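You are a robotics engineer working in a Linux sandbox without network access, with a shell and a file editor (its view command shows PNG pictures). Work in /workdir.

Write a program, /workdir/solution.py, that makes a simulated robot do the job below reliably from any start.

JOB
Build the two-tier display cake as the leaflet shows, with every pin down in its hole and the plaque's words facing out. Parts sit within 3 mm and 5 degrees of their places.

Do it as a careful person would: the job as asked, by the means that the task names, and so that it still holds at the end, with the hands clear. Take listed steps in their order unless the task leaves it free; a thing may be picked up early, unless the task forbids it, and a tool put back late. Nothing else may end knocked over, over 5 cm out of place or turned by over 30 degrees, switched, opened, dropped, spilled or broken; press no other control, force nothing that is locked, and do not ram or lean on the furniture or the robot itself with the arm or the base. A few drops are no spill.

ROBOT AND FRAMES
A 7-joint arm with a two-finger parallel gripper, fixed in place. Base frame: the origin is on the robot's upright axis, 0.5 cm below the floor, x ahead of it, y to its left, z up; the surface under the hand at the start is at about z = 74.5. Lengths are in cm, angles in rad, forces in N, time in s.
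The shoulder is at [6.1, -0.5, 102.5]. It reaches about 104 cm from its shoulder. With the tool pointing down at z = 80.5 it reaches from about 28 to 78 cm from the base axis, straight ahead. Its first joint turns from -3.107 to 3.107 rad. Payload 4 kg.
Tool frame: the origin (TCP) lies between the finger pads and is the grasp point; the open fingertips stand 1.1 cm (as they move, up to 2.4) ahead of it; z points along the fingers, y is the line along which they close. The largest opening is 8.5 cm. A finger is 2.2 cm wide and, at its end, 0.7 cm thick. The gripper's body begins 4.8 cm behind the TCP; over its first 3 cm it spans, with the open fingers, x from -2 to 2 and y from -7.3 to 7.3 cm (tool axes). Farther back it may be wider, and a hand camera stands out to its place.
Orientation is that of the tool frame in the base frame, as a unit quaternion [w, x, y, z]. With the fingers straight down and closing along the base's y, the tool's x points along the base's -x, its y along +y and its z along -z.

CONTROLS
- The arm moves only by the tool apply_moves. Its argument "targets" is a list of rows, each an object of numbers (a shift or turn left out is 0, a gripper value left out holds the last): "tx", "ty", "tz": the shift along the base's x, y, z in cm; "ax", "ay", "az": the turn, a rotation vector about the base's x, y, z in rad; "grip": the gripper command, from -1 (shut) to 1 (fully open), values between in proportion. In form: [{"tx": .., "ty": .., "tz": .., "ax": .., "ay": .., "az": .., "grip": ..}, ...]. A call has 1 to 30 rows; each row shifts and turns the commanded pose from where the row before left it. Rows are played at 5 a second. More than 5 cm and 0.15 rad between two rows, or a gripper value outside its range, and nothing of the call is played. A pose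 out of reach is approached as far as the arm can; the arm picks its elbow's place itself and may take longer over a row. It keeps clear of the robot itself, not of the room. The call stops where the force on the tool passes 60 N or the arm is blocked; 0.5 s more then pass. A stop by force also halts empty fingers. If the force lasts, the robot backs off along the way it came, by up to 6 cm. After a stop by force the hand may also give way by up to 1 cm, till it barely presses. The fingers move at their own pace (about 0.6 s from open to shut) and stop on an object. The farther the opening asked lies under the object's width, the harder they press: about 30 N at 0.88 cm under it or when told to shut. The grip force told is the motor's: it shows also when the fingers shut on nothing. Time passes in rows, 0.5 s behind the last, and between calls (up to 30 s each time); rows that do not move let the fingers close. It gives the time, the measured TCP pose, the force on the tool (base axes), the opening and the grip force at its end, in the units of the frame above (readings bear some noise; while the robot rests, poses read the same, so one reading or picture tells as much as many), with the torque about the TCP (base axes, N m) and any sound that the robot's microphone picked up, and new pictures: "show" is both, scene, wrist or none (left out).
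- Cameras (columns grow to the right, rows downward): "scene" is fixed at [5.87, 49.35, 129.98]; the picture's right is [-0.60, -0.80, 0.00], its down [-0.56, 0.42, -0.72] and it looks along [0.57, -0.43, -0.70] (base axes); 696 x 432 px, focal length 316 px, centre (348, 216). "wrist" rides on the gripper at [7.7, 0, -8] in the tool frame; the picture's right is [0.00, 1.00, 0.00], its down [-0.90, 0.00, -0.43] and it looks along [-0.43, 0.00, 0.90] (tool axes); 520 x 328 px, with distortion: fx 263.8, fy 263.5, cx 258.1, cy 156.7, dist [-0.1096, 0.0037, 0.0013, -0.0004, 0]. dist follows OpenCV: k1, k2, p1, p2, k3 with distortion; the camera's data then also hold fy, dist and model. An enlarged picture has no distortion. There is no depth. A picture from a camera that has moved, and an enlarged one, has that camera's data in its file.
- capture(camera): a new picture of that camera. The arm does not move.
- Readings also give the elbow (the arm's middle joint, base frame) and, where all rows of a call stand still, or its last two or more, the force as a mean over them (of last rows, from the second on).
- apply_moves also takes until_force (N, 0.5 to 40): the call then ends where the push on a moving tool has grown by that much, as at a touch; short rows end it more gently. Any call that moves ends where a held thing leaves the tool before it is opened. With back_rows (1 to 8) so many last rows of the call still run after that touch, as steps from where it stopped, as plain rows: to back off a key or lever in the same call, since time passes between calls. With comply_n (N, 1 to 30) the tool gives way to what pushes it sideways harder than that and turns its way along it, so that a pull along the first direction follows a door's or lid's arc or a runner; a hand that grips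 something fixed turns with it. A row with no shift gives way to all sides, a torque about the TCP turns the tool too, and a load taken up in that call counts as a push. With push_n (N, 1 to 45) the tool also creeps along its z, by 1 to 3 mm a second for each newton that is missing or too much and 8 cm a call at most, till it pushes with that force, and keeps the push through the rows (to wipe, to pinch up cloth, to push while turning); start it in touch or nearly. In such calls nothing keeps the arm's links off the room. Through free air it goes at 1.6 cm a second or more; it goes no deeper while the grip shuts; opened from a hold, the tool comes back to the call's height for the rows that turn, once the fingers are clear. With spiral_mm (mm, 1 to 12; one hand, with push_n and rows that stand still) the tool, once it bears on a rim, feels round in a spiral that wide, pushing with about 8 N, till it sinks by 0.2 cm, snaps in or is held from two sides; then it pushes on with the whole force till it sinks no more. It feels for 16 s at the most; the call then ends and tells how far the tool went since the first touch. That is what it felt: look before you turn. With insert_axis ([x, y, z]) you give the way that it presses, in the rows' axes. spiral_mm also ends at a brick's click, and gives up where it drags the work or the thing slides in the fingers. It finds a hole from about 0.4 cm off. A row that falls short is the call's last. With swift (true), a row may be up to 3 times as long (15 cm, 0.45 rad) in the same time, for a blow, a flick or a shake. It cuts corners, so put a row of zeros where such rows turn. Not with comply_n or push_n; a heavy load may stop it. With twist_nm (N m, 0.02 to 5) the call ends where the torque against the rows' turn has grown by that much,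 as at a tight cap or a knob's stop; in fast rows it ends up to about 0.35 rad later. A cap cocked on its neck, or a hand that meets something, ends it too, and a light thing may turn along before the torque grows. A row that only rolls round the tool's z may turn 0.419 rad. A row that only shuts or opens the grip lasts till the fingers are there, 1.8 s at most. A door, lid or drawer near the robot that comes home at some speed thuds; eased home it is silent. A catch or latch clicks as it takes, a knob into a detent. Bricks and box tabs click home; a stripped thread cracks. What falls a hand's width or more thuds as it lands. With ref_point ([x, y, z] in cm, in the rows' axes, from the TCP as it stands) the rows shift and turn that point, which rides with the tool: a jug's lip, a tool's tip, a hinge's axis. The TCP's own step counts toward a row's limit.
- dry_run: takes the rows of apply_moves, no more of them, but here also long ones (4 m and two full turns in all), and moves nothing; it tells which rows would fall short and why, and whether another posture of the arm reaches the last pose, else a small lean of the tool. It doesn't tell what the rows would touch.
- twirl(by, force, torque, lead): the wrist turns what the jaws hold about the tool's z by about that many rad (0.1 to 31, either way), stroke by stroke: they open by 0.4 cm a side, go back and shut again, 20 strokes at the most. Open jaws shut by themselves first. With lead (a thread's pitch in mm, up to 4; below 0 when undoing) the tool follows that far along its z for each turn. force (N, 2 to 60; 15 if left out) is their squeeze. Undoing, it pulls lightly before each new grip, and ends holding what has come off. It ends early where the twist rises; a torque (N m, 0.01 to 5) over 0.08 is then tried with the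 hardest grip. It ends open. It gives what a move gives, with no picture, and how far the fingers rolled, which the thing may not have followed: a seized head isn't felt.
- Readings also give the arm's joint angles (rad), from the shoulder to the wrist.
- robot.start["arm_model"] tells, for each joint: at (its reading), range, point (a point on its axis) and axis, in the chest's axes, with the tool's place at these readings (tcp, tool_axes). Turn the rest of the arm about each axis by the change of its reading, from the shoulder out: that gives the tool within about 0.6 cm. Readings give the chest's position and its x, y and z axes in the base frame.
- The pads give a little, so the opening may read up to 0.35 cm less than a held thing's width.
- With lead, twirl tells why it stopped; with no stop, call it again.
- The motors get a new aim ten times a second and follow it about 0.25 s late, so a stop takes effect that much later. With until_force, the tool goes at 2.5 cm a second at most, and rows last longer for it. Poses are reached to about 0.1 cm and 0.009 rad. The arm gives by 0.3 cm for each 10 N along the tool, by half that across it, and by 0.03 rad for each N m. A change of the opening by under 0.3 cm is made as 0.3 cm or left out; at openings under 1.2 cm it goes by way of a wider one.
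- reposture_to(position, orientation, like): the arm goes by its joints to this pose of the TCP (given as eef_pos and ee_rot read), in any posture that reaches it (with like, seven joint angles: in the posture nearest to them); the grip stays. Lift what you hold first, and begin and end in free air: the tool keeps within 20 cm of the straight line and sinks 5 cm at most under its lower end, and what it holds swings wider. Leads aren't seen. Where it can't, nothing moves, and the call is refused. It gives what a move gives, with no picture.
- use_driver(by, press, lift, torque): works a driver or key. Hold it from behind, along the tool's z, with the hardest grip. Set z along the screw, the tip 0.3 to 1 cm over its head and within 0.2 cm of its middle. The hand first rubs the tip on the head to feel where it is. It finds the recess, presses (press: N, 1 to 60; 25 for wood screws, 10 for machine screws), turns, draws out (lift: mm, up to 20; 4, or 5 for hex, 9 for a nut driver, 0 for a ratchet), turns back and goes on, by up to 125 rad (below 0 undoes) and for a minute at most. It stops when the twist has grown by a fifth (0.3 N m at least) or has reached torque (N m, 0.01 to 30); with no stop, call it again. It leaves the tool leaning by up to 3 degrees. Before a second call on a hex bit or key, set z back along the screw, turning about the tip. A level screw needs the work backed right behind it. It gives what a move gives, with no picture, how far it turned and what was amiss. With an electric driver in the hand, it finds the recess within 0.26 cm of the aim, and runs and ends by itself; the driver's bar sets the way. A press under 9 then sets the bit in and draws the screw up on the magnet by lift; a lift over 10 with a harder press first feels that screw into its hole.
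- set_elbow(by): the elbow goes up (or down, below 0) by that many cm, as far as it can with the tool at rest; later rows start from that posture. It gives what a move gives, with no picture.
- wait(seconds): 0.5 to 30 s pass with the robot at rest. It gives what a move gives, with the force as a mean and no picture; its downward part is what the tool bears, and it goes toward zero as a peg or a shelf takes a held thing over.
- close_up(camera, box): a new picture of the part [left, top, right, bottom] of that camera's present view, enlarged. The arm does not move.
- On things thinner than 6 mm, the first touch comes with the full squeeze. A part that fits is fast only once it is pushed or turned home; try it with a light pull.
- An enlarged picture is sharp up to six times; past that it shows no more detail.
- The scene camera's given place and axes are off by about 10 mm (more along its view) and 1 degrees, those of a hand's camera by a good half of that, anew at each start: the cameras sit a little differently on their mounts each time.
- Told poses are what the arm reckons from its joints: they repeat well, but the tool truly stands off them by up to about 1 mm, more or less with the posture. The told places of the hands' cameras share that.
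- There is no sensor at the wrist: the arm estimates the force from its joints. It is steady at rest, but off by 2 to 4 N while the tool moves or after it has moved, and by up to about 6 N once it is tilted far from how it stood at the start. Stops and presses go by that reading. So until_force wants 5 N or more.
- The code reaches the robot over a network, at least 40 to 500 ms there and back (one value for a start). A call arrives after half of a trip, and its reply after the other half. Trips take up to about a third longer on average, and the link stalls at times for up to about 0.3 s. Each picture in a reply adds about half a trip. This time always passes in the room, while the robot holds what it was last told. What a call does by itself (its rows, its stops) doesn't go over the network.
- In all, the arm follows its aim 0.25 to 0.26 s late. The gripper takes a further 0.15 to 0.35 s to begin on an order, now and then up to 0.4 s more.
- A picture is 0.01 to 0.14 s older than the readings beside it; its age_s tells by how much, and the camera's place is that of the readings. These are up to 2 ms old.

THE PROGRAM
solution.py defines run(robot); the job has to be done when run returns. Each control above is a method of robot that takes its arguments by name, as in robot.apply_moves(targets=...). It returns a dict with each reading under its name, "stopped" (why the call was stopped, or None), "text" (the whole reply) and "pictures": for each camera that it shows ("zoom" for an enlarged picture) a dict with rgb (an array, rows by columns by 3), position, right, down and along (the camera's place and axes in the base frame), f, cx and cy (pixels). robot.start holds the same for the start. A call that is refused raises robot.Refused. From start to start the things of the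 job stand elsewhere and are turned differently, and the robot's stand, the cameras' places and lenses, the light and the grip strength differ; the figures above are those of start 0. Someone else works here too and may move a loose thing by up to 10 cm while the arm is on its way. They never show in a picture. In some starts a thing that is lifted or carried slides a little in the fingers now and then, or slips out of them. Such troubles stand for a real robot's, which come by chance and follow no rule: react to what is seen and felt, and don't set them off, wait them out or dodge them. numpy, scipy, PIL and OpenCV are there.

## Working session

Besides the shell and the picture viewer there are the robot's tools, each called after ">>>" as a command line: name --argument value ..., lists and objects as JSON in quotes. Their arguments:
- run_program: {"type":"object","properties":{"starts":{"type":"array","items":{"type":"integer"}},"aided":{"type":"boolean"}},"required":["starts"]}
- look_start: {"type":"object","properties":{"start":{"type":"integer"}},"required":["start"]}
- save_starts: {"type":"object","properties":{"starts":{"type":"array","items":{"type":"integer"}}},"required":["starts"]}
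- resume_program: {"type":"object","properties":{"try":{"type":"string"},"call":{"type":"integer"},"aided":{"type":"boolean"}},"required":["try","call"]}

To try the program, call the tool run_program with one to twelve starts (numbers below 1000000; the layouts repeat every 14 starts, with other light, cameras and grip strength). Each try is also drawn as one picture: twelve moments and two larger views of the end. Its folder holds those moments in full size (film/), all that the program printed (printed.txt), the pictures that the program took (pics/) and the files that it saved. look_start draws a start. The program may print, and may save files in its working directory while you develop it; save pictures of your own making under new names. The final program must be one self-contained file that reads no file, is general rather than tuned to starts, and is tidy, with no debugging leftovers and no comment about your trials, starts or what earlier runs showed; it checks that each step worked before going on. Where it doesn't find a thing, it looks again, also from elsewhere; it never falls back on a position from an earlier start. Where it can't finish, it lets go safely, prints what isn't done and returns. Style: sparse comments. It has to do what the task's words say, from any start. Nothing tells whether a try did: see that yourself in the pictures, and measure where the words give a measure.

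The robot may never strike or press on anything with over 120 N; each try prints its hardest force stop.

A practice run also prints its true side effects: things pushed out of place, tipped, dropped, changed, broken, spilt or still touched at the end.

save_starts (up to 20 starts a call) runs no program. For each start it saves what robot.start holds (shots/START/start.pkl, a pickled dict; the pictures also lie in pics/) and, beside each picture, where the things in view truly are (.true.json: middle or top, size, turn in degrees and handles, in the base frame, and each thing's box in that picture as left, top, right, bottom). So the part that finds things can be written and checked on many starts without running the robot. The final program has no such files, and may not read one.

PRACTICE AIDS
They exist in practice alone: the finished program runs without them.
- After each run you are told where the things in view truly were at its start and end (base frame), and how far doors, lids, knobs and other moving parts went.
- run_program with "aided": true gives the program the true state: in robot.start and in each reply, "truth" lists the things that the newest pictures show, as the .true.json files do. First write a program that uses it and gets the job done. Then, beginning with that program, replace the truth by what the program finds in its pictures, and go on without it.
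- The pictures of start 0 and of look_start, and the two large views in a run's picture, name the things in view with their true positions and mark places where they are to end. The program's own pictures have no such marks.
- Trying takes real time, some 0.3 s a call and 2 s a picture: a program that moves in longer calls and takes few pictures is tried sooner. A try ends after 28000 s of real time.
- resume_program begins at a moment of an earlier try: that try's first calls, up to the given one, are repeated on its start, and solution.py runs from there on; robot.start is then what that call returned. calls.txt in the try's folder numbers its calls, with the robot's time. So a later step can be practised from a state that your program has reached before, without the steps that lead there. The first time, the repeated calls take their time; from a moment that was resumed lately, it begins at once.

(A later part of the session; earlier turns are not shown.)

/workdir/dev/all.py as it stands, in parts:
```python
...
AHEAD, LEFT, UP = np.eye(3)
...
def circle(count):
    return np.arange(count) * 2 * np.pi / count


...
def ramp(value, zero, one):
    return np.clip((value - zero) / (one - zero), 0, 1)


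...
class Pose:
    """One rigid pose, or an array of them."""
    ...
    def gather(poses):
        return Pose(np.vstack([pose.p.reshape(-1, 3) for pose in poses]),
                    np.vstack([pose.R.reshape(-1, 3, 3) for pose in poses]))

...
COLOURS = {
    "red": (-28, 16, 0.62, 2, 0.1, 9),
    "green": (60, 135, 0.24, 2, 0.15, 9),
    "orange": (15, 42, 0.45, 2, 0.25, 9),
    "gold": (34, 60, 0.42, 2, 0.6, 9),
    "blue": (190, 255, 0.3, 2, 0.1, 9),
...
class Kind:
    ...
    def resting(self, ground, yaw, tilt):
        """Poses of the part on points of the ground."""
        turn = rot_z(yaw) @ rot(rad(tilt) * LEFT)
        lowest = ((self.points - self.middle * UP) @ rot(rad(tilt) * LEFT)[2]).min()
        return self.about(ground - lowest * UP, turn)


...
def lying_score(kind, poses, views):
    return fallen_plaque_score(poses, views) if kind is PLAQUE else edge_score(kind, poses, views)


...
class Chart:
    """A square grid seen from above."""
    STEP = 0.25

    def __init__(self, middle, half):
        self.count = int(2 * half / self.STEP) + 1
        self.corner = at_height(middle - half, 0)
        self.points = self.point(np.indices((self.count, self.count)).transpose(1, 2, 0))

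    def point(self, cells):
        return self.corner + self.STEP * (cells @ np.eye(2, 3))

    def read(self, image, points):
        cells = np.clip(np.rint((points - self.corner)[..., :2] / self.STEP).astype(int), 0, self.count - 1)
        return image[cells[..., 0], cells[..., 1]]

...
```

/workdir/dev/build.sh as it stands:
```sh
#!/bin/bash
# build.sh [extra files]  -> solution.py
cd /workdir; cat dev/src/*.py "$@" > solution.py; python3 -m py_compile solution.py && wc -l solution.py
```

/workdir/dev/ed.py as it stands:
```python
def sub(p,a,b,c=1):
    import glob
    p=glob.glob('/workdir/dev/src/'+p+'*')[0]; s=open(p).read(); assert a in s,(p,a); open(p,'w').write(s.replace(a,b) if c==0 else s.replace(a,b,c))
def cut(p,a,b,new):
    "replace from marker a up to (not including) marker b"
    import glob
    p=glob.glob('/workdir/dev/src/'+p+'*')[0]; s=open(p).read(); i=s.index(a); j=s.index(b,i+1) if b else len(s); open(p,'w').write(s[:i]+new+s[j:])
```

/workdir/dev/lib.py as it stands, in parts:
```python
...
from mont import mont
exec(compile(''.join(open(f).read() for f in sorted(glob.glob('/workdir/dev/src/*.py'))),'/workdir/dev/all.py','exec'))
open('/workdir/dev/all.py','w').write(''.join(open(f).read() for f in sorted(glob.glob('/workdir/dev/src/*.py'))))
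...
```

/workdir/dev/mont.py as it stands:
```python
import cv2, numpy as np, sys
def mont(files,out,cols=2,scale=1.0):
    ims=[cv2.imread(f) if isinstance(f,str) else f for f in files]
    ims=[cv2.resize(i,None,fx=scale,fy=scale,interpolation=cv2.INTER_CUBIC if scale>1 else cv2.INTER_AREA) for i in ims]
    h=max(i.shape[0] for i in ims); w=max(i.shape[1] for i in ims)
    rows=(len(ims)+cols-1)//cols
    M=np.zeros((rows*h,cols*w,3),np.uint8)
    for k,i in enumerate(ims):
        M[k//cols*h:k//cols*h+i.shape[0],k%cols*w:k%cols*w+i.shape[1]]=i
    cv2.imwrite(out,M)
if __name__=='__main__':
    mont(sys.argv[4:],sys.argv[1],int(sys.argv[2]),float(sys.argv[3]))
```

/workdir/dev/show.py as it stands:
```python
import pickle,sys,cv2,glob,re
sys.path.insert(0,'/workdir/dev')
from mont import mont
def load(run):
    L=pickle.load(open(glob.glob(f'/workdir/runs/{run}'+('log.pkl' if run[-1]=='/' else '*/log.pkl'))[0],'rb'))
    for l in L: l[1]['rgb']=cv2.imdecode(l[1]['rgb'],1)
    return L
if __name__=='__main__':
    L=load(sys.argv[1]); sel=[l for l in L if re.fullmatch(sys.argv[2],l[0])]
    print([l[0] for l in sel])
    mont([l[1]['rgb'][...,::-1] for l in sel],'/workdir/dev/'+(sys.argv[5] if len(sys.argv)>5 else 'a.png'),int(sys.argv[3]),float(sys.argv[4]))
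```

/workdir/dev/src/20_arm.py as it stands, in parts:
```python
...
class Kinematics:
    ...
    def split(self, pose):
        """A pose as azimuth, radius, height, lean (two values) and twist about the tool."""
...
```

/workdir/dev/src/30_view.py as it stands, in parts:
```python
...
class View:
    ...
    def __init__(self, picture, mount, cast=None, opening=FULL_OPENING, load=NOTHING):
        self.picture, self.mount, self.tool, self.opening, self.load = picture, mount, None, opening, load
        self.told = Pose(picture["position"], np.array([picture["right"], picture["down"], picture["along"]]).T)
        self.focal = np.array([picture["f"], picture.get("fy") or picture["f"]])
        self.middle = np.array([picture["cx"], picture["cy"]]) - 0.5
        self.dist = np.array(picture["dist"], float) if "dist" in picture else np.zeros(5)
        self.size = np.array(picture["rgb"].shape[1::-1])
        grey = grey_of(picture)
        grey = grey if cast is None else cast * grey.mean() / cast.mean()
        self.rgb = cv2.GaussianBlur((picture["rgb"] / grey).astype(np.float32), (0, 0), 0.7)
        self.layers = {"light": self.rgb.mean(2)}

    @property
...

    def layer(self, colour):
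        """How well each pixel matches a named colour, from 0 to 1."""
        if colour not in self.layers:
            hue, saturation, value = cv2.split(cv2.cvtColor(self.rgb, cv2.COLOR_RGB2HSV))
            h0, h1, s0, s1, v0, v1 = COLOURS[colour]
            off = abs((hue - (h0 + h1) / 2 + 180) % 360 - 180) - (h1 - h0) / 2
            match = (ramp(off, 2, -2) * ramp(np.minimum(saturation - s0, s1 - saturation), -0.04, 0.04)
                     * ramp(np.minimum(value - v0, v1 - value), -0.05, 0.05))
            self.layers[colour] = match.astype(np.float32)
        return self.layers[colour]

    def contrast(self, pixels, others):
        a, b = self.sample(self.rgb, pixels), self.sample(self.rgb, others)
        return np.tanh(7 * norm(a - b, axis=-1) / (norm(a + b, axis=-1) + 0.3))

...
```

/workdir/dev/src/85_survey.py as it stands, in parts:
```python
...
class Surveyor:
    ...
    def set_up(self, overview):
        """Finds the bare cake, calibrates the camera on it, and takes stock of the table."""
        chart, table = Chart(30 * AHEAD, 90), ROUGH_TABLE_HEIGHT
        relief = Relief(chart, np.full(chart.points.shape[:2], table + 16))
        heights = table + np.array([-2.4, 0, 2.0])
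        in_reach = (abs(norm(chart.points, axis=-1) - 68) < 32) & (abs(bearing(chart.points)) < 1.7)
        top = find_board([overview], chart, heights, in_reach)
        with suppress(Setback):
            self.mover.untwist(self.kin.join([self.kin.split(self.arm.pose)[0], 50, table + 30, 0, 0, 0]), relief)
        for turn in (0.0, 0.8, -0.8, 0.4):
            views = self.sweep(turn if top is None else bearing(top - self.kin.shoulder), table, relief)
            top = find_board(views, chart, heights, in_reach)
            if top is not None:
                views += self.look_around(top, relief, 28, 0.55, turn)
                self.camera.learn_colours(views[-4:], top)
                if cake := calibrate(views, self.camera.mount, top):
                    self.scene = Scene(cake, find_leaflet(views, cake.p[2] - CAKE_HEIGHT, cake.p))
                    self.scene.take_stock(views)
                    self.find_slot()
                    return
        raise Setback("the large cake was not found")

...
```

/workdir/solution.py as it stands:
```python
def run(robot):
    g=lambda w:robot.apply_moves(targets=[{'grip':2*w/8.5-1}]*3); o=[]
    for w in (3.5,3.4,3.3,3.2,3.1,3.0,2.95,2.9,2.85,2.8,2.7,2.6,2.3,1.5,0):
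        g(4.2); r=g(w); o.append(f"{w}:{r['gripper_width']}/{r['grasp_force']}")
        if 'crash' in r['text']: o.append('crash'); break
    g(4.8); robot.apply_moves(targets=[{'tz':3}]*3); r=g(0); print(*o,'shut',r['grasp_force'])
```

```bash
cd /workdir && cat dev/src/40_*.py
```

```text
# ---------------------------------------------------------------- the parts
# A part's frame lies where its pin meets its body, with z up; the plaque's words face along x.

PIN_LENGTH = 1.2


@dataclass(eq=False)
class Piece:
    """A convex piece of a part: turned from a profile of (height, radius), or flat between faces at some x."""
    colour: str
    profile: list
    faces: tuple = ()

    @cached_property
    def points(self):
        if self.faces:
            return np.array([[x, y, h] for h, r in self.profile for x in self.faces for y in (-r, r)])
        return np.vstack([at_height(r * heading(circle(40)), h) for h, r in self.profile])

    @property
    def tinted(self):
        return self.colour not in ("white", "any")

    def radius(self, height):
        return np.interp(height, *np.transpose(self.profile), left=0, right=0)

    def heights(self, count):
        return np.linspace(self.profile[0][0], self.profile[-1][0], 2 * count + 1)[1::2]


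@dataclass
class Grip:
    """Ways to hold a part at one height.

    spots: where that place lies on the pads, from their tips and off their middle.
    angles, skews: in degrees, between the part's axis and the fingers, and between it and the pads.
    """
    height: float
    spots: list
    angles: list
    skews: tuple = (0,)
    cost: float = 0.0


@dataclass(eq=False)
class Kind:
    """A kind of part: pieces from the pin up, the height of its middle, and the tilts in which it rests."""
    name: str
    pieces: list
    middle: float
    rests: tuple
    grips: list
    symmetry: int = 24

    @property
    def body(self):
        return self.pieces[-1]

    @property
    def round(self):
        return self.middle < 1.4

    @cached_property
    def points(self):
        return np.vstack([piece.points for piece in self.pieces])

    @cached_property
    def reach(self):
        return norm(self.points - self.middle * UP, axis=1).max()

    def width(self, height):
        return 2 * max(piece.radius(height) for piece in self.pieces)

    def centre(self, pose):
        return pose.p + self.middle * pose.z

    def about(self, centre, turn):
        return Pose(centre - self.middle * turn[..., 2], turn)

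    def resting(self, ground, yaw, tilt):
        """Poses of the part on points of the ground."""
        turn = rot_z(yaw) @ rot(rad(tilt) * LEFT)
        lowest = ((self.points - self.middle * UP) @ rot(rad(tilt) * LEFT)[2]).min()
        return self.about(ground - lowest * UP, turn)


def fruit(name, colour, profile, middle, rests):
    return Kind(name, [THIN_PIN, Piece(colour, profile)], middle, rests, [
        Grip(middle, [(0.95, 0), (0.7, 0), (0.5, 0), (0.5, 0.25)], range(10, 56, 5)),
        Grip(middle, [(0.6, 0)] + ANYWHERE, range(-172, 180, 15), (0, -14, 14, -28, 28, -40, 40), 0.05),
        Grip(middle, [(0.7, 0), (0.45, 0)] + ANYWHERE, range(-180, 180, 20), (-50, 50, -60, 60, -72, 72, -88, 88), 0.5)])


ANYWHERE = [(0.95, 0), (0.9, 0.5), (0.9, -0.5), (0.45, 0.4), (0.45, -0.4)]
FROM_THE_SIDE = [sign * angle for angle in range(45, 136, 15) for sign in (1, -1)]
THIN_PIN = Piece("white", [(-PIN_LENGTH, 0.12), (-0.87, 0.2), (0, 0.2)])
BALL = [(1.25 + 1.35 * np.sin(a), 1.35 * np.cos(a)) for a in np.linspace(-1.35, 1.55, 21)]
BERRY = [(0.1, 0.4), (0.2, 0.79), (0.35, 1.03), (0.55, 1.23), (0.8, 1.33), (1.1, 1.345), (1.5, 1.3), (2.0, 1.12),
         (2.5, 0.88), (2.9, 0.66), (3.15, 0.36), (3.28, 0.1)]
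STRAWBERRY = fruit("strawberry", "red", BERRY, 1.2, (87, 110))
GREEN_BALL = fruit("green melon ball", "green", BALL, 1.25, (60, 85, 111, 144, 180))
ORANGE_BALL = fruit("orange melon ball", "orange", BALL, 1.25, GREEN_BALL.rests)
PLAQUE = Kind("plaque", [Piece("white", [(-PIN_LENGTH, 1.98), (-0.85, 2.2), (0, 2.2)], (-0.15, 0.15)),
                         Piece("any", [(0, 3.6), (3.1, 3.6)], (-0.15, 0.15))],
              1.55, (-90, 90),
              [Grip(2.3, [(1.2, 0), (0.8, 0), (1.0, 0.65)], np.arange(-39, 40, 1.5), (0, -5, 5, -10, 10)),
               Grip(1.9, [(0.03, 1.07), (0.5, 0.6)], [*range(-100, -24, 5), *range(25, 101, 5)], cost=-0.4)], 1)
PILLAR = Kind("pillar", [Piece("white", [(-PIN_LENGTH, 0.26), (-0.83, 0.4), (0, 0.4)]),
                         Piece("white", [(0, 1.0), (0.3, 1.0), (0.65, 0.77)]),
                         Piece("white", [(0.65, 0.77), (3.85, 0.77)]),
                         Piece("white", [(3.85, 0.77), (4.7, 1.0), (5.0, 1.0)])],
              2.5, (0, 90), [Grip(4.85, [(1.1, 0)], range(-40, 41, 10)),
                             Grip(4.85, [(0.5, 0.45)], (-50, -40, -30, 30, 40, 50), cost=0.4),
                             Grip(2.3, [(0.65, 0), (0.4, 0.45)], FROM_THE_SIDE, cost=0.3)])
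CANDLE = Kind("candle", [THIN_PIN, Piece("white", [(0, 0.45), (0.5, 0.68), (0.6, 0.68)]),
                         Piece("blue", [(0.6, 0.37), (5.6, 0.37)])],
              3.1, (93,), [Grip(4.3, [(1.2, 0)], range(-40, 41, 10)),
                           Grip(2.8, [(0.36, 0), (0.2, 0.75)], FROM_THE_SIDE, cost=0.3)])
SMALL_CAKE = Kind("small cake", [Piece("white", [(-PIN_LENGTH, 4.0), (0, 4.0)]), Piece("white", [(0, 5.8), (0.4, 5.8)]),
                                 Piece("pink", [(0.4, 5.2), (4.7, 5.2)]),
                                 Piece("any", [(4.7, 1.0), (6.3, 1.8), (8.6, 0.1)])],
                  4.7, (0,), [Grip(6.4, [(1.0, 0), (0.6, 0)], range(-45, 46, 15))], 3)


# ---------------------------------------------------------------- outlines of parts in pictures

def edge_score(kind, poses, views):
    """For many poses: how clearly the views show the sides of each piece where they would be."""
    total = 0
    for piece in kind.pieces:
        heights = piece.heights(5)
        radius = piece.radius(heights)[:, None]
        margin = min(0.25, 0.6 * radius.max())
        found, looked = 0.5, 3.0
        for view, side in product(views, (-1, 1)):
            axis = poses.carry(outer(heights, UP))
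            sight = unit(view.origin - axis)
            out = side * unit(np.cross(poses.z[:, None], sight))
            inside, outside = (view.project(axis + (radius + shift) * out) for shift in (-margin, margin))
            layer = view.layer(piece.colour)
            score = view.sample(layer, inside) * view.contrast(inside, outside)
            if piece.tinted:
                score *= 1 - 0.5 * view.sample(layer, outside)
            shown = view.sample(view.free, inside)
            if piece is not kind.body and kind.round:
                to_body = kind.centre(poses)[:, None] - axis
                shown *= (dot(to_body, sight) < 0) | (norm(np.cross(to_body, sight), axis=-1) > 1.4)
            found, looked = found + (shown * score).sum(1), looked + shown.sum(1)
        total = total + found / looked
    return total / len(kind.pieces)


def pin_evidence(kind, poses, view):
    """For many poses of a fruit: above 0 where a view shows its pin as a pale bar, below 0 where it fails to."""
    axis = poses.carry(outer(np.linspace(-0.15, -1.1, 6), UP))
    sight, to_body = unit(view.origin - axis), kind.centre(poses)[:, None] - axis
    across = unit(np.cross(poses.z[:, None], sight))
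    left, *inside, right = (view.project(axis + shift * across) for shift in (-0.3, -0.11, 0, 0.11, 0.3))
    a, colour, b = (view.sample(view.rgb, np.array(pixels)) for pixels in (left, inside, right))
    ground = a + (b - a) * np.clip(dot(colour - a, b - a) / (dot(b - a, b - a) + 1e-6), 0, 1)[..., None]
    bar = (norm(colour - ground, axis=-1) / (norm(ground, axis=-1) + 0.2) * np.where((colour - ground).sum(-1) > 0, 1, 0.5)
           * view.sample(view.layer("pale"), np.array(inside)))
    shown = view.sees(axis) & ((dot(to_body, sight) < 0) | (norm(np.cross(to_body, sight), axis=-1) > 1.45))
    return (shown * ((bar / (bar + 0.08)).mean(0) - 0.2)).mean(1)


def plaque_score(poses, views, margin=0.25):
    """For many poses of the plaque: how clearly its faces' borders show, with colour on the front alone."""
    border = np.array([(a, b) for a in (-1, 1) for b in (-0.9, -0.45, 0, 0.45, 0.9)])
    border = np.r_[border, border[:, ::-1]]
    x, y, z = PLAQUE.body.points.max(0)
    faces = [(AHEAD, [x, 0, z / 2], UP, z / 2), (-AHEAD, [-x, 0, z / 2], UP, z / 2), (UP, [0, 0, z], AHEAD, x)]
    total = 0
    for view, (normal, middle, across, half) in product(views, faces):
        inside, outside = (view.project(poses.carry(middle + border * np.maximum([y + shift, half + shift], 0) @ [LEFT, across]))
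                           for shift in (-margin, margin))
        plain = view.sample(view.layer("white"), inside)
        fits = 1 - plain if normal[0] > 0 else plain
        score = view.sample(view.free, outside) * (fits * view.contrast(inside, outside) + fits - 1)
        total = total + ramp(dot(unit(view.origin - poses.p), poses.R @ normal), 0, 0.3) * score.mean(1)
    return total


def fallen_plaque_score(poses, views, margin=0.25):
    """For many poses of the plaque: how clearly its outline shows around an even white back or a red front."""
    y, z, way = np.transpose([(0.9, 3.1, 1), (2.8, 3.1, 1), (3.6, 2.5, 0), (3.6, 1.5, 0), (3.6, 0.6, 0), (3.0, 0, -1),
                              (2.2, -0.55, 0), (1.5, -1.2, -1), (0.5, -1.2, -1)])
    points, normals = (np.r_[half, half * [-1, 1]] @ [LEFT, UP] for half in (np.c_[y, z], np.c_[way == 0, way]))
    on_face, total = points[:, 2] >= 0, 0
    for view in views:
        front = (dot(view.origin - poses.p, poses.x) > 0)[:, None]
        face = poses.shifted(np.where(front, 0.15, -0.15) * poses.x)
        inside, outside = (view.project(face.carry(points + shift * normals)) for shift in (-margin, margin))
        within = view.project(face.carry(0.6 * (points + UP)))
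        plain = view.sample(view.layer("white"), inside)
        edge = (np.where(front & on_face, 1 - plain, plain) * view.sample(view.free, outside) * view.contrast(inside, outside)) ** 0.5
        red = ramp(view.sample(view.layer("red"), within).mean(1), 0, 0.3)
        even = 1 - view.contrast(within, np.roll(inside, 4, 1)).mean(1)
        total = total + edge.mean(1) * np.where(front[:, 0], red, even)
    return total / len(views)


def lying_score(kind, poses, views):
    return fallen_plaque_score(poses, views) if kind is PLAQUE else edge_score(kind, poses, views)


def lying_poses(kind, spots, views, leaning=True):
    """The likeliest poses of a part that lies flat, or leans on something, on one of some spots; the best first."""
    tilts = [tilt + lean for tilt in kind.rests if tilt for lean in (range(-56, 57, 14) if leaning else [0])]
    layers = (Pose.gather([kind.resting(spots[:, None], circle(48), tilt)]) for tilt in tilts)
    poses = Pose.gather([layer[np.argsort(-lying_score(kind, layer, views[-1:]))[:400]] for layer in layers])
    return poses[np.argsort(-lying_score(kind, poses, views))]


def outline(kind, pose, view):
    """Visible points of a part's outline: in its frame, with their outward normals and their pieces."""
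    scale, pieces = view.scale(kind.centre(pose)), kind.pieces
    pixels = [view.project(pose.carry(piece.points)).astype(np.float32) for piece in pieces]
    hulls = [cv2.convexHull(points, returnPoints=False)[:, 0] for points in pixels]
    found = []
    for number, (piece, flat, hull) in enumerate(zip(pieces, pixels, hulls)):
        loop = np.r_[hull, hull[0]]
        steps = np.diff(flat[loop], axis=0)
        way = np.r_[0, np.cumsum(norm(steps, axis=1))]
        at = np.linspace(0, way[-1], int(np.clip(way[-1] / scale / 0.12, 8, 70)), endpoint=False)
        points = np.stack([np.interp(at, way, column) for column in piece.points[loop].T], -1)
        normals = unit(steps[np.searchsorted(way[1:-1], at, "right")] @ [[0, -1], [1, 0]])
        world = pose.carry(points)
        shown = view.sees(world)
        for other, other_flat, other_hull in zip(pieces, pixels, hulls):
            if other is not piece:
                depth = np.array([cv2.pointPolygonTest(other_flat[other_hull], tuple(pixel), True)
                                  for pixel in view.project(world)]) / scale
                in_front = (other.heights(1) - piece.heights(1)) * dot(view.origin - world, pose.z) < 0
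                shown &= (depth < -0.06) | (in_front & (other.tinted != piece.tinted))
        found.append((points[shown], normals[shown], np.full(shown.sum(), number)))
    return [np.concatenate(column) for column in zip(*found)]


def outline_score(kind, pose, shifts, view, margin):
    """For many shifts of a part: how clearly a view shows its outline, all but the pin."""
    points, normals, numbers = outline(kind, pose, view)
    total = 0
    for number, piece in enumerate(kind.pieces[1:], 1):
        pixels = view.project(pose.carry(points[numbers == number]) + shifts[:, None])
        inside, outside = (pixels + side * margin * view.scale(pose.p) * normals[numbers == number] for side in (-1, 1))
        score = view.sample(view.layer(piece.colour), inside) * view.contrast(inside, outside)
        total = total + (score * (1 - 0.6 * piece.tinted * view.sample(view.layer(piece.colour), outside))).sum(1)
    return total / ((numbers > 0).sum() + 10)


def find_edges(kind, pose, view, reach):
    """The outline's points with the nearest clear edge in the picture for each."""
    points, normals, numbers = outline(kind, pose, view)
    scale, pieces = view.scale(kind.centre(pose)), kind.pieces
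    offsets = np.arange(-int(2 * reach * scale) - 8, int(2 * reach * scale) + 9) / 2
    start = view.project(pose.carry(points))
    rays = start[:, None] + offsets[:, None] * normals[:, None]
    colours = view.sample(view.rgb, rays)
    contrast = norm(colours[:, 8:-4] - colours[:, 4:-8], axis=-1) / (norm(colours, axis=-1).mean(1, keepdims=True) + 0.3)
    match = np.zeros(rays.shape[:2])
    for number, piece in enumerate(pieces):
        match[numbers == number] = view.sample(view.layer(piece.colour), rays[numbers == number])
    tinted = np.array([piece.tinted for piece in pieces])[numbers, None]
    offsets = offsets[6:-6]
    strength = contrast * match[:, :-12] * (1 - 0.6 * tinted * match[:, 12:]) * view.sample(view.free, rays)[:, 12:]
    crest = (contrast >= np.roll(contrast, 1, 1)) & (contrast >= np.roll(contrast, -1, 1))
    best = np.clip((crest * np.sqrt(strength) * np.exp(-0.5 * (offsets / offsets[-1]) ** 2)).argmax(1), 1, len(offsets) - 2)
    rows = np.arange(len(best))
    before, at, after = (contrast[rows, best + k] for k in (-1, 0, 1))
    shift = offsets[best] + np.clip((after - before) / np.maximum(2 * at - before - after, 1e-6), -1, 1) / 4
    return points, normals, numbers, start + shift[:, None] * normals, ramp(strength[rows, best], 0.012, 0.05)


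def fit_outline(kind, pose, views, play=np.ones(6), axes=np.eye(3), sunk=False, reach=0.4):
    """Lays a part's outline onto the views; gives the pose and the share of each piece that fits.

    play tells by about how much the given pose can be off along and about the axes; a sunk pin is left out.
    """
    def moved(values):
        turn = axes @ values[3:6]
        idle = (kind.symmetry == 24) * (turn @ pose.z) * pose.z
        return kind.about(kind.centre(pose) + axes @ values[:3], rot(turn - idle) @ pose.R)

    def misses(values):
        now = moved(values)
        return np.concatenate([dot((view.project(now.carry(points)) - seen) / view.scale(pose.p) + slip, normals)
                               for view, slip, (points, normals, _, seen, _) in zip(views, values[6:].reshape(-1, 2), edges)])

    values = np.zeros(6 + 2 * len(views))
    doubt = np.r_[play, np.full(2 * len(views), 0.02)]
    for reach in (0.12, 0.1, 0.08) if kind is PLAQUE else np.geomspace(reach, 0.1, 4):
        edges = [find_edges(kind, moved(values), view, reach) for view in views]
        numbers, clear = (np.concatenate([edge[k] for edge in edges]) for k in (2, 4))
        clear = clear * (numbers >= sunk)
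        slopes = np.transpose([misses(values + step) - misses(values) for step in 1e-3 * np.eye(len(values))]) * 1e3
        for softness in (1, 0.5, 0.3, 0.25):
            miss = misses(values)
            weights = clear / (1 + (miss / (softness * reach)) ** 2) ** 1.5 / 0.04 ** 2
            values = values - np.linalg.solve((slopes.T * weights) @ slopes + np.diag(doubt ** -2),
                                              slopes.T @ (weights * miss) + values / doubt ** 2)
    good = clear * (abs(misses(values)) < 0.06)
    return moved(values), np.array([(good[numbers == k].sum() + 1) / ((numbers == k).sum() + 3)
                                    for k in range(len(kind.pieces))])
```

```bash
cd /workdir/dev && python3 - <<'E'
from ed import *
import glob
for f in glob.glob('src/*.py'):
    s=open(f).read().replace('.STEP','.step'); open(f,'w').write(s)
sub('50_','''    STEP = 0.25

    def __init__(self, middle, half):
        self.count = int(2 * half / self.step) + 1
''','''
    def __init__(self, middle, half, step=0.25):
        self.step, self.count = step, int(2 * half / step) + 1
''')
sub('85_','Chart(30 * AHEAD, 90)','Chart(30 * AHEAD, 90, 0.5)')
sub('30_','''        self.layers = {"light": self.rgb.mean(2)}
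''','''        self.layers = {}
''')
cut('30_','    def layer(self','    def contrast','''    def match(self, colour):
        """How well each pixel matches a named colour, from 0 to 1."""
        hue, saturation, value = cv2.split(cv2.cvtColor(self.rgb, cv2.COLOR_RGB2HSV))
        h0, h1, s0, s1, v0, v1 = COLOURS[colour]
        off = abs((hue - (h0 + h1) / 2 + 180) % 360 - 180) - (h1 - h0) / 2
        return (ramp(off, 2, -2) * ramp(np.minimum(saturation - s0, s1 - saturation), -0.04, 0.04)
                * ramp(np.minimum(value - v0, v1 - value), -0.05, 0.05)).astype(np.float32)

    def layer(self, colour):
        """The match with a colour, or the brightness; only the latest few are kept."""
        if colour not in self.layers:
            self.layers = dict(list(self.layers.items())[-2:])
            self.layers[colour] = self.rgb.mean(2) if colour == "light" else self.match(colour)
        return self.layers[colour]

''')
sub('40_','''    layers = (Pose.gather([kind.resting(spots[:, None], circle(48), tilt)]) for tilt in tilts)
    poses = Pose.gather([layer[np.argsort(-lying_score(kind, layer, views[-1:]))[:400]] for layer in layers])
''','''    batches = (Pose.gather([kind.resting(spots[:, None], circle(48)[first::4], tilt)]) for tilt in tilts for first in range(4))
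    poses = Pose.gather([batch[np.argsort(-lying_score(kind, batch, views[-1:]))[:100]] for batch in batches])
''')
E
sed -i 's/\.STEP/.step/g' t_*.py lib.py x_*.py; cd ..; python3 dev/t_mem.py 024_start54
```

```text
import 90 0.6 ['461408', '92772', '3']
load 138 0.9 ['507800', '125848', '3']
views 157 1.0 ['526304', '161608', '3']
board 302 6.6 ['777616', '245284', '4']
cal 302 7.0 ['777616', '247256', '4']
leaflet 302 8.2 ['777616', '259172', '4']
finder 328 11.7 ['827048', '285992', '4']
stock 333 36.2 ['831684', '306008', '4']
```

```bash
cd /workdir && dev/build.sh dev/x_dev.py
```

```text
2299 solution.py
```

>>> run_program --starts '[50,54,55,61,62,63,64,65]' --aided true

```text
start 50: the program ran to its end; ended at 1720 s after 889 calls; force stops 0; side effects: none; picture: runs/029_start50/film.png
truly, at the start (base frame, cm): large display cake middle [47.6, 39.8, 78.0], turned -38.0 degrees; wax strawberry middle [11.4, 64.6, 75.5], turned 74.0 degrees; green melon ball middle [39.7, 67.8, 75.2], turned -25.0 degrees; orange melon ball middle [21.8, 39.6, 75.2], turned -140.0 degrees; wax strawberry middle [29.1, 68.6, 75.4], turned 80.0 degrees; green melon ball middle [22.8, 75.4, 75.1], turned 114.0 degrees; orange melon ball middle [9.3, 62.0, 75.9], turned -75.0 degrees; wax strawberry middle [25.4, 28.6, 75.5], turned -121.0 degrees; green melon ball middle [43.3, 25.4, 75.9], turned -65.0 degrees; orange melon ball middle [7.4, 48.7, 75.2], turned -78.0 degrees; cake pillar middle [58.9, 20.3, 77.3], turned -143.0 degrees; cake pillar middle [41.2, 15.0, 77.3], turned -94.0 degrees; cake pillar middle [54.3, 23.8, 77.3], turned 179.0 degrees; small display cake middle [71.5, 30.5, 79.1], turned -28.0 degrees; birthday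 candle middle [64.3, 0.0, 78.6], turned 138.0 degrees; birthday candle middle [53.8, 15.7, 78.6], turned 138.0 degrees
truly, at the end (base frame, cm): large display cake middle [47.6, 39.8, 78.0], turned -38.0 degrees; wax strawberry middle [44.9, 46.4, 82.8], turned -94.0 degrees; green melon ball middle [53.6, 43.6, 82.5], turned 104.0 degrees; orange melon ball middle [49.8, 46.6, 82.5], turned 173.0 degrees; wax strawberry middle [43.3, 34.2, 82.8], turned -101.0 degrees; green melon ball middle [47.9, 32.8, 82.5], turned -60.0 degrees; orange melon ball middle [52.4, 34.6, 82.5], turned 27.0 degrees; wax strawberry middle [54.7, 38.9, 82.8], turned -113.0 degrees; green melon ball middle [41.3, 43.1, 82.5], turned 115.0 degrees; orange melon ball middle [40.7, 38.3, 82.5], turned -75.0 degrees; cake pillar middle [49.0, 36.5, 83.6], turned -158.0 degrees; cake pillar middle [49.9, 42.7, 83.6], turned 8.0 degrees; small display cake middle [47.7, 39.9, 90.7], turned -158.0 degrees; birthday candle middle [47.2, 36.2, 94.0], turned 145.0 degrees; birthday candle middle [44.8, 42.2, 94.0], turned -19.0 degrees; birthday candle middle [50.6, 37.7, 94.1], turned 174.0 degrees
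[134 p50 t271] SETBACK the arm stopped on its way (stopped in row 17: the held thing left the tool; the commanded pose is now the measured one)
[282 p97 t541] SETBACK the arm finds no better posture
[886 p295 t1720] END 20 real 1133 cpu 131

start 54: the program ran to its end; ended at 1382 s after 725 calls; force stops 0; side effects: none; picture: runs/029_start54/film.png
truly, at the start (base frame, cm): large display cake middle [42.6, 42.2, 77.5], turned -53.0 degrees; wax strawberry middle [19.9, 77.2, 74.9], turned -79.0 degrees; green melon ball middle [38.1, 75.1, 74.6], turned -43.0 degrees; orange melon ball middle [36.8, 55.4, 74.6], turned -164.0 degrees; wax strawberry middle [20.4, 45.5, 74.9], turned 97.0 degrees; green melon ball middle [16.4, 46.3, 75.1], turned 28.0 degrees; orange melon ball middle [0.6, 58.9, 74.6], turned -160.0 degrees; wax strawberry middle [43.5, 72.1, 74.9], turned -34.0 degrees; green melon ball middle [28.4, 41.3, 75.4], turned -61.0 degrees; orange melon ball middle [31.4, 71.2, 74.6], turned 154.0 degrees; cake pillar middle [16.5, 44.3, 76.7], turned -21.0 degrees; cake pillar middle [54.5, 24.7, 76.7], turned -60.0 degrees; cake pillar middle [42.3, 23.2, 76.7], turned -100.0 degrees; small display cake middle [67.1, 45.4, 78.5], turned -123.0 degrees; birthday candle middle [51.0, -2.0, 78.1], turned 124.0 degrees; birthday candle middle [44.7, 15.9, 78.1], turned 124.0 degrees
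truly, at the end (base frame, cm): large display cake middle [42.6, 42.2, 77.5], turned -53.0 degrees; wax strawberry middle [49.2, 39.5, 82.2], turned 35.0 degrees; green melon ball middle [49.4, 44.3, 81.9], turned 87.0 degrees; orange melon ball middle [45.8, 35.9, 81.9], turned 49.0 degrees; wax strawberry middle [36.9, 37.9, 82.2], turned -27.0 degrees; green melon ball middle [37.4, 47.0, 81.9], turned -110.0 degrees; orange melon ball middle [46.5, 48.2, 81.9], turned -73.0 degrees; wax strawberry middle [41.8, 49.3, 82.2], turned 78.0 degrees; green melon ball middle [41.1, 35.3, 81.9], turned -131.0 degrees; orange melon ball middle [35.6, 42.5, 81.9], turned -80.0 degrees; cake pillar middle [43.1, 38.7, 83.1], turned 16.0 degrees; cake pillar middle [45.5, 44.4, 83.1], turned -53.0 degrees; small display cake middle [42.7, 42.2, 90.2], turned -53.0 degrees; birthday candle middle [44.9, 39.2, 93.5], turned 175.0 degrees; birthday candle middle [46.4, 42.6, 93.5], turned -155.0 degrees; birthday candle middle [40.5, 45.2, 93.5], turned -4.0 degrees
[724 p233 t1382] END 20 real 973 cpu 78

start 55: the program ran to its end; ended at 1717 s after 837 calls; force stops 0; side effects: none; picture: runs/029_start55/film.png
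truly, at the start (base frame, cm): large display cake middle [52.9, 21.7, 78.6], turned -78.0 degrees; wax strawberry middle [32.9, 56.6, 76.1], turned -107.0 degrees; green melon ball middle [30.8, 59.6, 76.2], turned 10.0 degrees; orange melon ball middle [60.1, 38.8, 76.5], turned 73.0 degrees; wax strawberry middle [35.5, 43.1, 76.1], turned 89.0 degrees; green melon ball middle [34.7, 66.0, 75.7], turned 156.0 degrees; orange melon ball middle [49.4, 35.1, 76.2], turned -177.0 degrees; wax strawberry middle [30.8, 24.4, 76.0], turned 21.0 degrees; green melon ball middle [69.8, 43.3, 75.7], turned -174.0 degrees; orange melon ball middle [28.9, 44.9, 75.7], turned 57.0 degrees; cake pillar middle [37.5, 9.2, 77.8], turned -93.0 degrees; cake pillar middle [42.2, -30.5, 77.8], turned 9.0 degrees; cake pillar middle [36.4, -1.5, 77.8], turned 61.0 degrees; small display cake middle [64.3, -1.2, 79.6], turned -163.0 degrees; birthday candle middle [49.4, -16.7, 79.2], turned 112.0 degrees; birthday candle middle [46.7, 2.1, 79.2], turned 112.0 degrees
truly, at the end (base frame, cm): large display cake middle [52.9, 21.7, 78.6], turned -78.0 degrees; wax strawberry middle [57.7, 16.4, 83.4], turned 27.0 degrees; green melon ball middle [50.3, 28.2, 83.1], turned -49.0 degrees; orange melon ball middle [58.9, 25.4, 83.1], turned 67.0 degrees; green melon ball middle [48.6, 16.1, 83.1], turned -61.0 degrees; wax strawberry middle [55.1, 28.4, 83.4], turned -93.0 degrees; green melon ball middle [59.9, 20.7, 83.1], turned -136.0 degrees; orange melon ball middle [46.7, 25.0, 83.1], turned 23.0 degrees; cake pillar middle [56.4, 22.5, 84.2], turned -52.0 degrees; cake pillar middle [50.5, 24.4, 84.2], turned -161.0 degrees; cake pillar middle [51.8, 18.3, 84.2], turned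 43.0 degrees; small display cake middle [52.8, 21.7, 91.3], turned 162.0 degrees; birthday candle middle [49.3, 22.9, 94.6], turned 65.0 degrees; birthday candle middle [56.3, 20.6, 94.6], turned 169.0 degrees; birthday candle middle [52.1, 25.3, 94.6], turned -41.0 degrees; birthday candle middle [53.6, 18.1, 94.6], turned -26.0 degrees
[341 p112 t734] SETBACK a orange melon ball slipped out of the fingers
[611 p201 t1292] SETBACK the arm stopped on its way (stopped in row 5: the held thing left the tool; the commanded pose is now the measured one)
[837 p282 t1716] END 20 real 1119 cpu 112

start 61: the program ran to its end; ended at 892 s after 492 calls; force stops 0; side effects: none; picture: runs/029_start61/film.png
truly, at the start (base frame, cm): large display cake middle [40.8, 43.6, 78.5], turned -55.0 degrees; wax strawberry middle [34.8, 60.7, 76.0], turned -145.0 degrees; green melon ball middle [12.6, 50.8, 76.4], turned -95.0 degrees; orange melon ball middle [4.5, 54.9, 76.4], turned -138.0 degrees; wax strawberry middle [27.6, 73.3, 75.9], turned -150.0 degrees; green melon ball middle [-4.5, 70.1, 75.6], turned 142.0 degrees; orange melon ball middle [10.4, 78.3, 75.6], turned 66.0 degrees; wax strawberry middle [41.2, 63.9, 76.0], turned -176.0 degrees; green melon ball middle [28.6, 38.1, 76.4], turned -10.0 degrees; orange melon ball middle [16.3, 35.4, 75.6], turned 158.0 degrees; cake pillar middle [37.9, 11.2, 77.7], turned 27.0 degrees; cake pillar middle [64.4, -1.3, 77.7], turned -16.0 degrees; cake pillar middle [30.4, 24.2, 77.7], turned -16.0 degrees; small display cake middle [65.2, 34.0, 79.5], turned 49.0 degrees; birthday candle middle [51.5, 4.5, 79.1], turned 125.0 degrees; birthday candle middle [44.7, 22.2, 79.1], turned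 125.0 degrees
truly, at the end (base frame, cm): large display cake middle [40.8, 43.6, 78.5], turned -55.0 degrees; wax strawberry middle [35.0, 39.5, 83.3], turned -123.0 degrees; green melon ball middle [39.0, 36.7, 82.9], turned -73.0 degrees; orange melon ball middle [4.5, 54.9, 76.4], turned -138.0 degrees; wax strawberry middle [47.2, 40.6, 83.3], turned 63.0 degrees; green melon ball middle [-4.5, 70.1, 75.6], turned 142.0 degrees; orange melon ball middle [10.4, 78.3, 75.6], turned 66.0 degrees; wax strawberry middle [40.2, 50.6, 83.3], turned -14.0 degrees; green melon ball middle [35.8, 48.6, 82.9], turned 50.0 degrees; orange melon ball middle [16.3, 35.4, 75.6], turned 158.0 degrees; cake pillar middle [37.9, 11.2, 77.7], turned 27.0 degrees; cake pillar middle [64.4, -1.3, 77.7], turned -16.0 degrees; small display cake middle [65.2, 34.0, 79.5], turned 49.0 degrees; birthday candle middle [51.5, 4.5, 79.1], turned 125.0 degrees; birthday candle middle [44.7, 22.2, 79.1], turned 125.0 degrees; birthday candle middle [47.3, 18.5, 79.1], turned 125.0 degrees
[339 p105 t684] SETBACK the arm stopped on its way (out of reach)
[417 p126 t801] SETBACK the arm finds no better posture
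[474 p150 t890] SETBACK the arm finds no better posture
[475 p150 t892] END 6 real 577 cpu 91

start 62: the program ran to its end; ended at 1592 s after 764 calls; force stops 0; side effects: none; picture: runs/029_start62/film.png
truly, at the start (base frame, cm): large display cake middle [45.7, 52.4, 78.6], turned 125.0 degrees; wax strawberry middle [41.8, 71.2, 76.1], turned -77.0 degrees; green melon ball middle [25.6, 48.5, 75.8], turned -36.0 degrees; orange melon ball middle [14.5, 55.7, 76.5], turned -108.0 degrees; wax strawberry middle [19.7, 83.4, 76.0], turned -168.0 degrees; green melon ball middle [11.9, 55.4, 76.5], turned -179.0 degrees; orange melon ball middle [12.1, 52.9, 76.0], turned 122.0 degrees; wax strawberry middle [27.5, 84.5, 76.0], turned 5.0 degrees; green melon ball middle [5.9, 73.5, 76.5], turned 30.0 degrees; orange melon ball middle [32.2, 49.4, 76.5], turned -24.0 degrees; cake pillar middle [31.5, 28.4, 77.9], turned 171.0 degrees; cake pillar middle [28.8, 33.1, 77.9], turned 72.0 degrees; cake pillar middle [63.8, 14.8, 77.9], turned 126.0 degrees; small display cake middle [58.7, 35.2, 79.7], turned -125.0 degrees; birthday candle middle [48.9, 11.0, 79.2], turned 128.0 degrees; birthday candle middle [41.3, 28.3, 79.2], turned 128.0 degrees
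truly, at the end (base frame, cm): large display cake middle [45.7, 52.4, 78.6], turned 125.0 degrees; green melon ball middle [38.9, 50.5, 83.1], turned -103.0 degrees; wax strawberry middle [39.3, 55.4, 83.4], turned -88.0 degrees; green melon ball middle [50.7, 47.4, 83.1], turned 19.0 degrees; orange melon ball middle [41.7, 46.6, 83.1], turned -125.0 degrees; wax strawberry middle [46.4, 45.3, 83.4], turned 48.0 degrees; green melon ball middle [47.5, 59.2, 83.1], turned -9.0 degrees; orange melon ball middle [42.8, 58.8, 83.1], turned 25.0 degrees; cake pillar middle [42.9, 50.3, 84.2], turned -4.0 degrees; small display cake middle [45.8, 52.4, 91.3], turned 5.0 degrees; birthday candle middle [42.2, 52.0, 94.7], turned 43.0 degrees; birthday candle middle [49.5, 52.7, 94.6], turned -137.0 degrees; birthday candle middle [48.0, 49.3, 94.7], turned -32.0 degrees; birthday candle middle [44.3, 49.0, 94.7], turned -93.0 degrees; birthday candle middle [43.7, 55.4, 94.6], turned -78.0 degrees; birthday candle middle [47.4, 55.7, 94.7], turned 58.0 degrees
[763 p239 t1592] END 20 real 1063 cpu 103

start 63: the program ran to its end; ended at 1653 s after 746 calls; force stops 0; side effects: none; picture: runs/029_start63/film.png
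truly, at the start (base frame, cm): large display cake middle [47.2, 55.4, 77.5], turned -131.0 degrees; wax strawberry middle [22.4, 52.9, 74.9], turned -141.0 degrees; green melon ball middle [9.0, 58.4, 75.5], turned 17.0 degrees; orange melon ball middle [36.3, 45.3, 74.6], turned -35.0 degrees; wax strawberry middle [40.9, 39.5, 74.9], turned -139.0 degrees; green melon ball middle [24.6, 81.6, 75.3], turned -130.0 degrees; orange melon ball middle [19.7, 49.6, 74.6], turned -126.0 degrees; wax strawberry middle [13.4, 83.0, 74.9], turned -98.0 degrees; green melon ball middle [13.4, 72.7, 74.6], turned 105.0 degrees; orange melon ball middle [31.0, 78.9, 74.6], turned 167.0 degrees; cake pillar middle [64.4, 9.8, 76.7], turned -94.0 degrees; cake pillar middle [38.9, 29.0, 76.7], turned -80.0 degrees; cake pillar middle [71.9, 16.8, 76.7], turned 120.0 degrees; small display cake middle [67.5, 41.2, 78.5], turned -9.0 degrees; birthday candle middle [61.1, 18.6, 78.1], turned 140.0 degrees; birthday candle middle [50.0, 34.0, 78.1], turned 140.0 degrees
truly, at the end (base frame, cm): large display cake middle [47.2, 55.4, 77.5], turned -131.0 degrees; wax strawberry middle [41.9, 60.1, 82.2], turned -47.0 degrees; green melon ball middle [40.1, 55.6, 81.9], turned 156.0 degrees; orange melon ball middle [46.1, 62.5, 81.9], turned 151.0 degrees; wax strawberry middle [45.8, 48.5, 82.2], turned 33.0 degrees; orange melon ball middle [41.7, 51.0, 81.9], turned 161.0 degrees; wax strawberry middle [53.9, 57.7, 82.2], turned 3.0 degrees; green melon ball middle [50.7, 49.2, 81.9], turned -38.0 degrees; cake pillar middle [43.8, 54.3, 83.1], turned 73.0 degrees; small display cake middle [47.3, 55.5, 90.2], turned -11.0 degrees; birthday candle middle [44.8, 52.7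, 93.5], turned 144.0 degrees; birthday candle middle [46.1, 59.0, 93.5], turned -80.0 degrees; birthday candle middle [48.5, 52.0, 93.5], turned -97.0 degrees; birthday candle middle [43.7, 56.2, 93.5], turned -156.0 degrees; birthday candle middle [50.9, 54.8, 93.5], turned -127.0 degrees; birthday candle middle [49.7, 58.3, 93.5], turned 156.0 degrees
[743 p234 t1653] END 20 real 1037 cpu 79

start 64: the program ran to its end; ended at 1637 s after 864 calls; force stops 0; side effects: none; picture: runs/029_start64/film.png
truly, at the start (base frame, cm): large display cake middle [47.6, 39.8, 77.8], turned -38.0 degrees; wax strawberry middle [11.4, 64.6, 75.2], turned 74.0 degrees; green melon ball middle [39.7, 67.8, 74.9], turned -25.0 degrees; orange melon ball middle [21.8, 39.6, 74.9], turned -140.0 degrees; wax strawberry middle [29.1, 68.6, 75.2], turned 80.0 degrees; green melon ball middle [22.8, 75.4, 74.9], turned 114.0 degrees; orange melon ball middle [9.3, 62.0, 75.6], turned -75.0 degrees; wax strawberry middle [25.4, 28.6, 75.2], turned -121.0 degrees; green melon ball middle [43.3, 25.4, 75.7], turned -65.0 degrees; orange melon ball middle [7.4, 48.7, 74.9], turned -78.0 degrees; cake pillar middle [58.9, 20.3, 77.0], turned -143.0 degrees; cake pillar middle [41.2, 15.0, 77.0], turned -94.0 degrees; cake pillar middle [54.3, 23.8, 77.0], turned 179.0 degrees; small display cake middle [71.5, 30.6, 78.8], turned -28.0 degrees; birthday candle middle [64.3, 0.0, 78.4], turned 138.0 degrees; birthday candle middle [53.8, 15.8, 78.4], turned 138.0 degrees
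truly, at the end (base frame, cm): large display cake middle [47.6, 39.8, 77.8], turned -38.0 degrees; wax strawberry middle [54.6, 38.9, 82.5], turned 131.0 degrees; green melon ball middle [47.9, 32.7, 82.2], turned -90.0 degrees; orange melon ball middle [40.7, 38.4, 82.2], turned -39.0 degrees; wax strawberry middle [44.9, 46.4, 82.5], turned -31.0 degrees; green melon ball middle [53.6, 43.6, 82.2], turned 148.0 degrees; orange melon ball middle [52.4, 34.6, 82.2], turned 24.0 degrees; wax strawberry middle [43.3, 34.2, 82.5], turned -148.0 degrees; green melon ball middle [41.3, 43.1, 82.2], turned 129.0 degrees; orange melon ball middle [49.8, 46.6, 82.2], turned 59.0 degrees; cake pillar middle [44.1, 40.3, 83.4], turned 13.0 degrees; cake pillar middle [49.1, 36.5, 83.4], turned 139.0 degrees; cake pillar middle [49.8, 42.7, 83.4], turned -38.0 degrees; small display cake middle [47.7, 39.8, 90.5], turned -157.0 degrees; birthday candle middle [48.1, 43.5, 93.8], turned -154.0 degrees; birthday candle middle [44.7, 42.0, 93.8], turned -19.0 degrees
[252 p83 t499] SETBACK a strawberry cannot be seated as it is held
[856 p267 t1637] END 20 real 1079 cpu 107

start 65: the program ran to its end; ended at 1274 s after 679 calls; force stops 0; side effects: none; picture: runs/029_start65/film.png
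truly, at the start (base frame, cm): large display cake middle [53.2, 15.9, 77.5], turned -87.0 degrees; wax strawberry middle [68.6, 41.5, 74.9], turned -160.0 degrees; green melon ball middle [43.1, 54.7, 75.1], turned 80.0 degrees; orange melon ball middle [40.5, 33.0, 74.6], turned 106.0 degrees; wax strawberry middle [28.6, 36.9, 74.9], turned 102.0 degrees; orange melon ball middle [35.6, 27.7, 74.6], turned 61.0 degrees; wax strawberry middle [35.1, 47.2, 74.9], turned -171.0 degrees; green melon ball middle [34.5, 33.0, 74.6], turned -122.0 degrees; orange melon ball middle [65.6, 36.5, 74.8], turned -84.0 degrees; cake pillar middle [32.3, -6.3, 76.7], turned 76.0 degrees; cake pillar middle [38.0, 5.9, 76.7], turned 128.0 degrees; cake pillar middle [31.8, 14.0, 76.7], turned -164.0 degrees; small display cake middle [64.3, -7.2, 78.5], turned 34.0 degrees; birthday candle middle [39.6, -23.6, 78.1], turned 91.0 degrees; birthday candle middle [44.1, -5.1, 78.1], turned 91.0 degrees; birthday candle middle [44.1, -9.7, 78.1], turned 91.0 degrees
truly, at the end (base frame, cm): large display cake middle [53.2, 15.9, 77.5], turned -87.0 degrees; wax strawberry middle [57.1, 10.0, 82.2], turned -28.0 degrees; green melon ball middle [60.0, 13.9, 81.9], turned 48.0 degrees; orange melon ball middle [47.6, 20.2, 81.9], turned 79.0 degrees; wax strawberry middle [56.4, 22.2, 82.2], turned -101.0 degrees; green melon ball middle [48.0, 11.1, 81.9], turned -3.0 degrees; orange melon ball middle [59.8, 18.7, 81.9], turned 27.0 degrees; wax strawberry middle [46.1, 15.5, 82.2], turned 114.0 degrees; orange melon ball middle [52.4, 8.9, 81.9], turned 120.0 degrees; cake pillar middle [51.6, 12.7, 83.1], turned 78.0 degrees; cake pillar middle [51.3, 19.0, 83.1], turned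 -108.0 degrees; cake pillar middle [56.9, 16.1, 83.1], turned -176.0 degrees; small display cake middle [53.3, 16.0, 90.2], turned -87.0 degrees; birthday candle middle [53.5, 12.3, 93.5], turned 138.0 degrees; birthday candle middle [56.6, 14.3, 93.5], turned 154.0 degrees; birthday candle middle [50.0, 17.7, 93.5], turned 154.0 degrees
[679 p224 t1274] END 20 real 916 cpu 81
```

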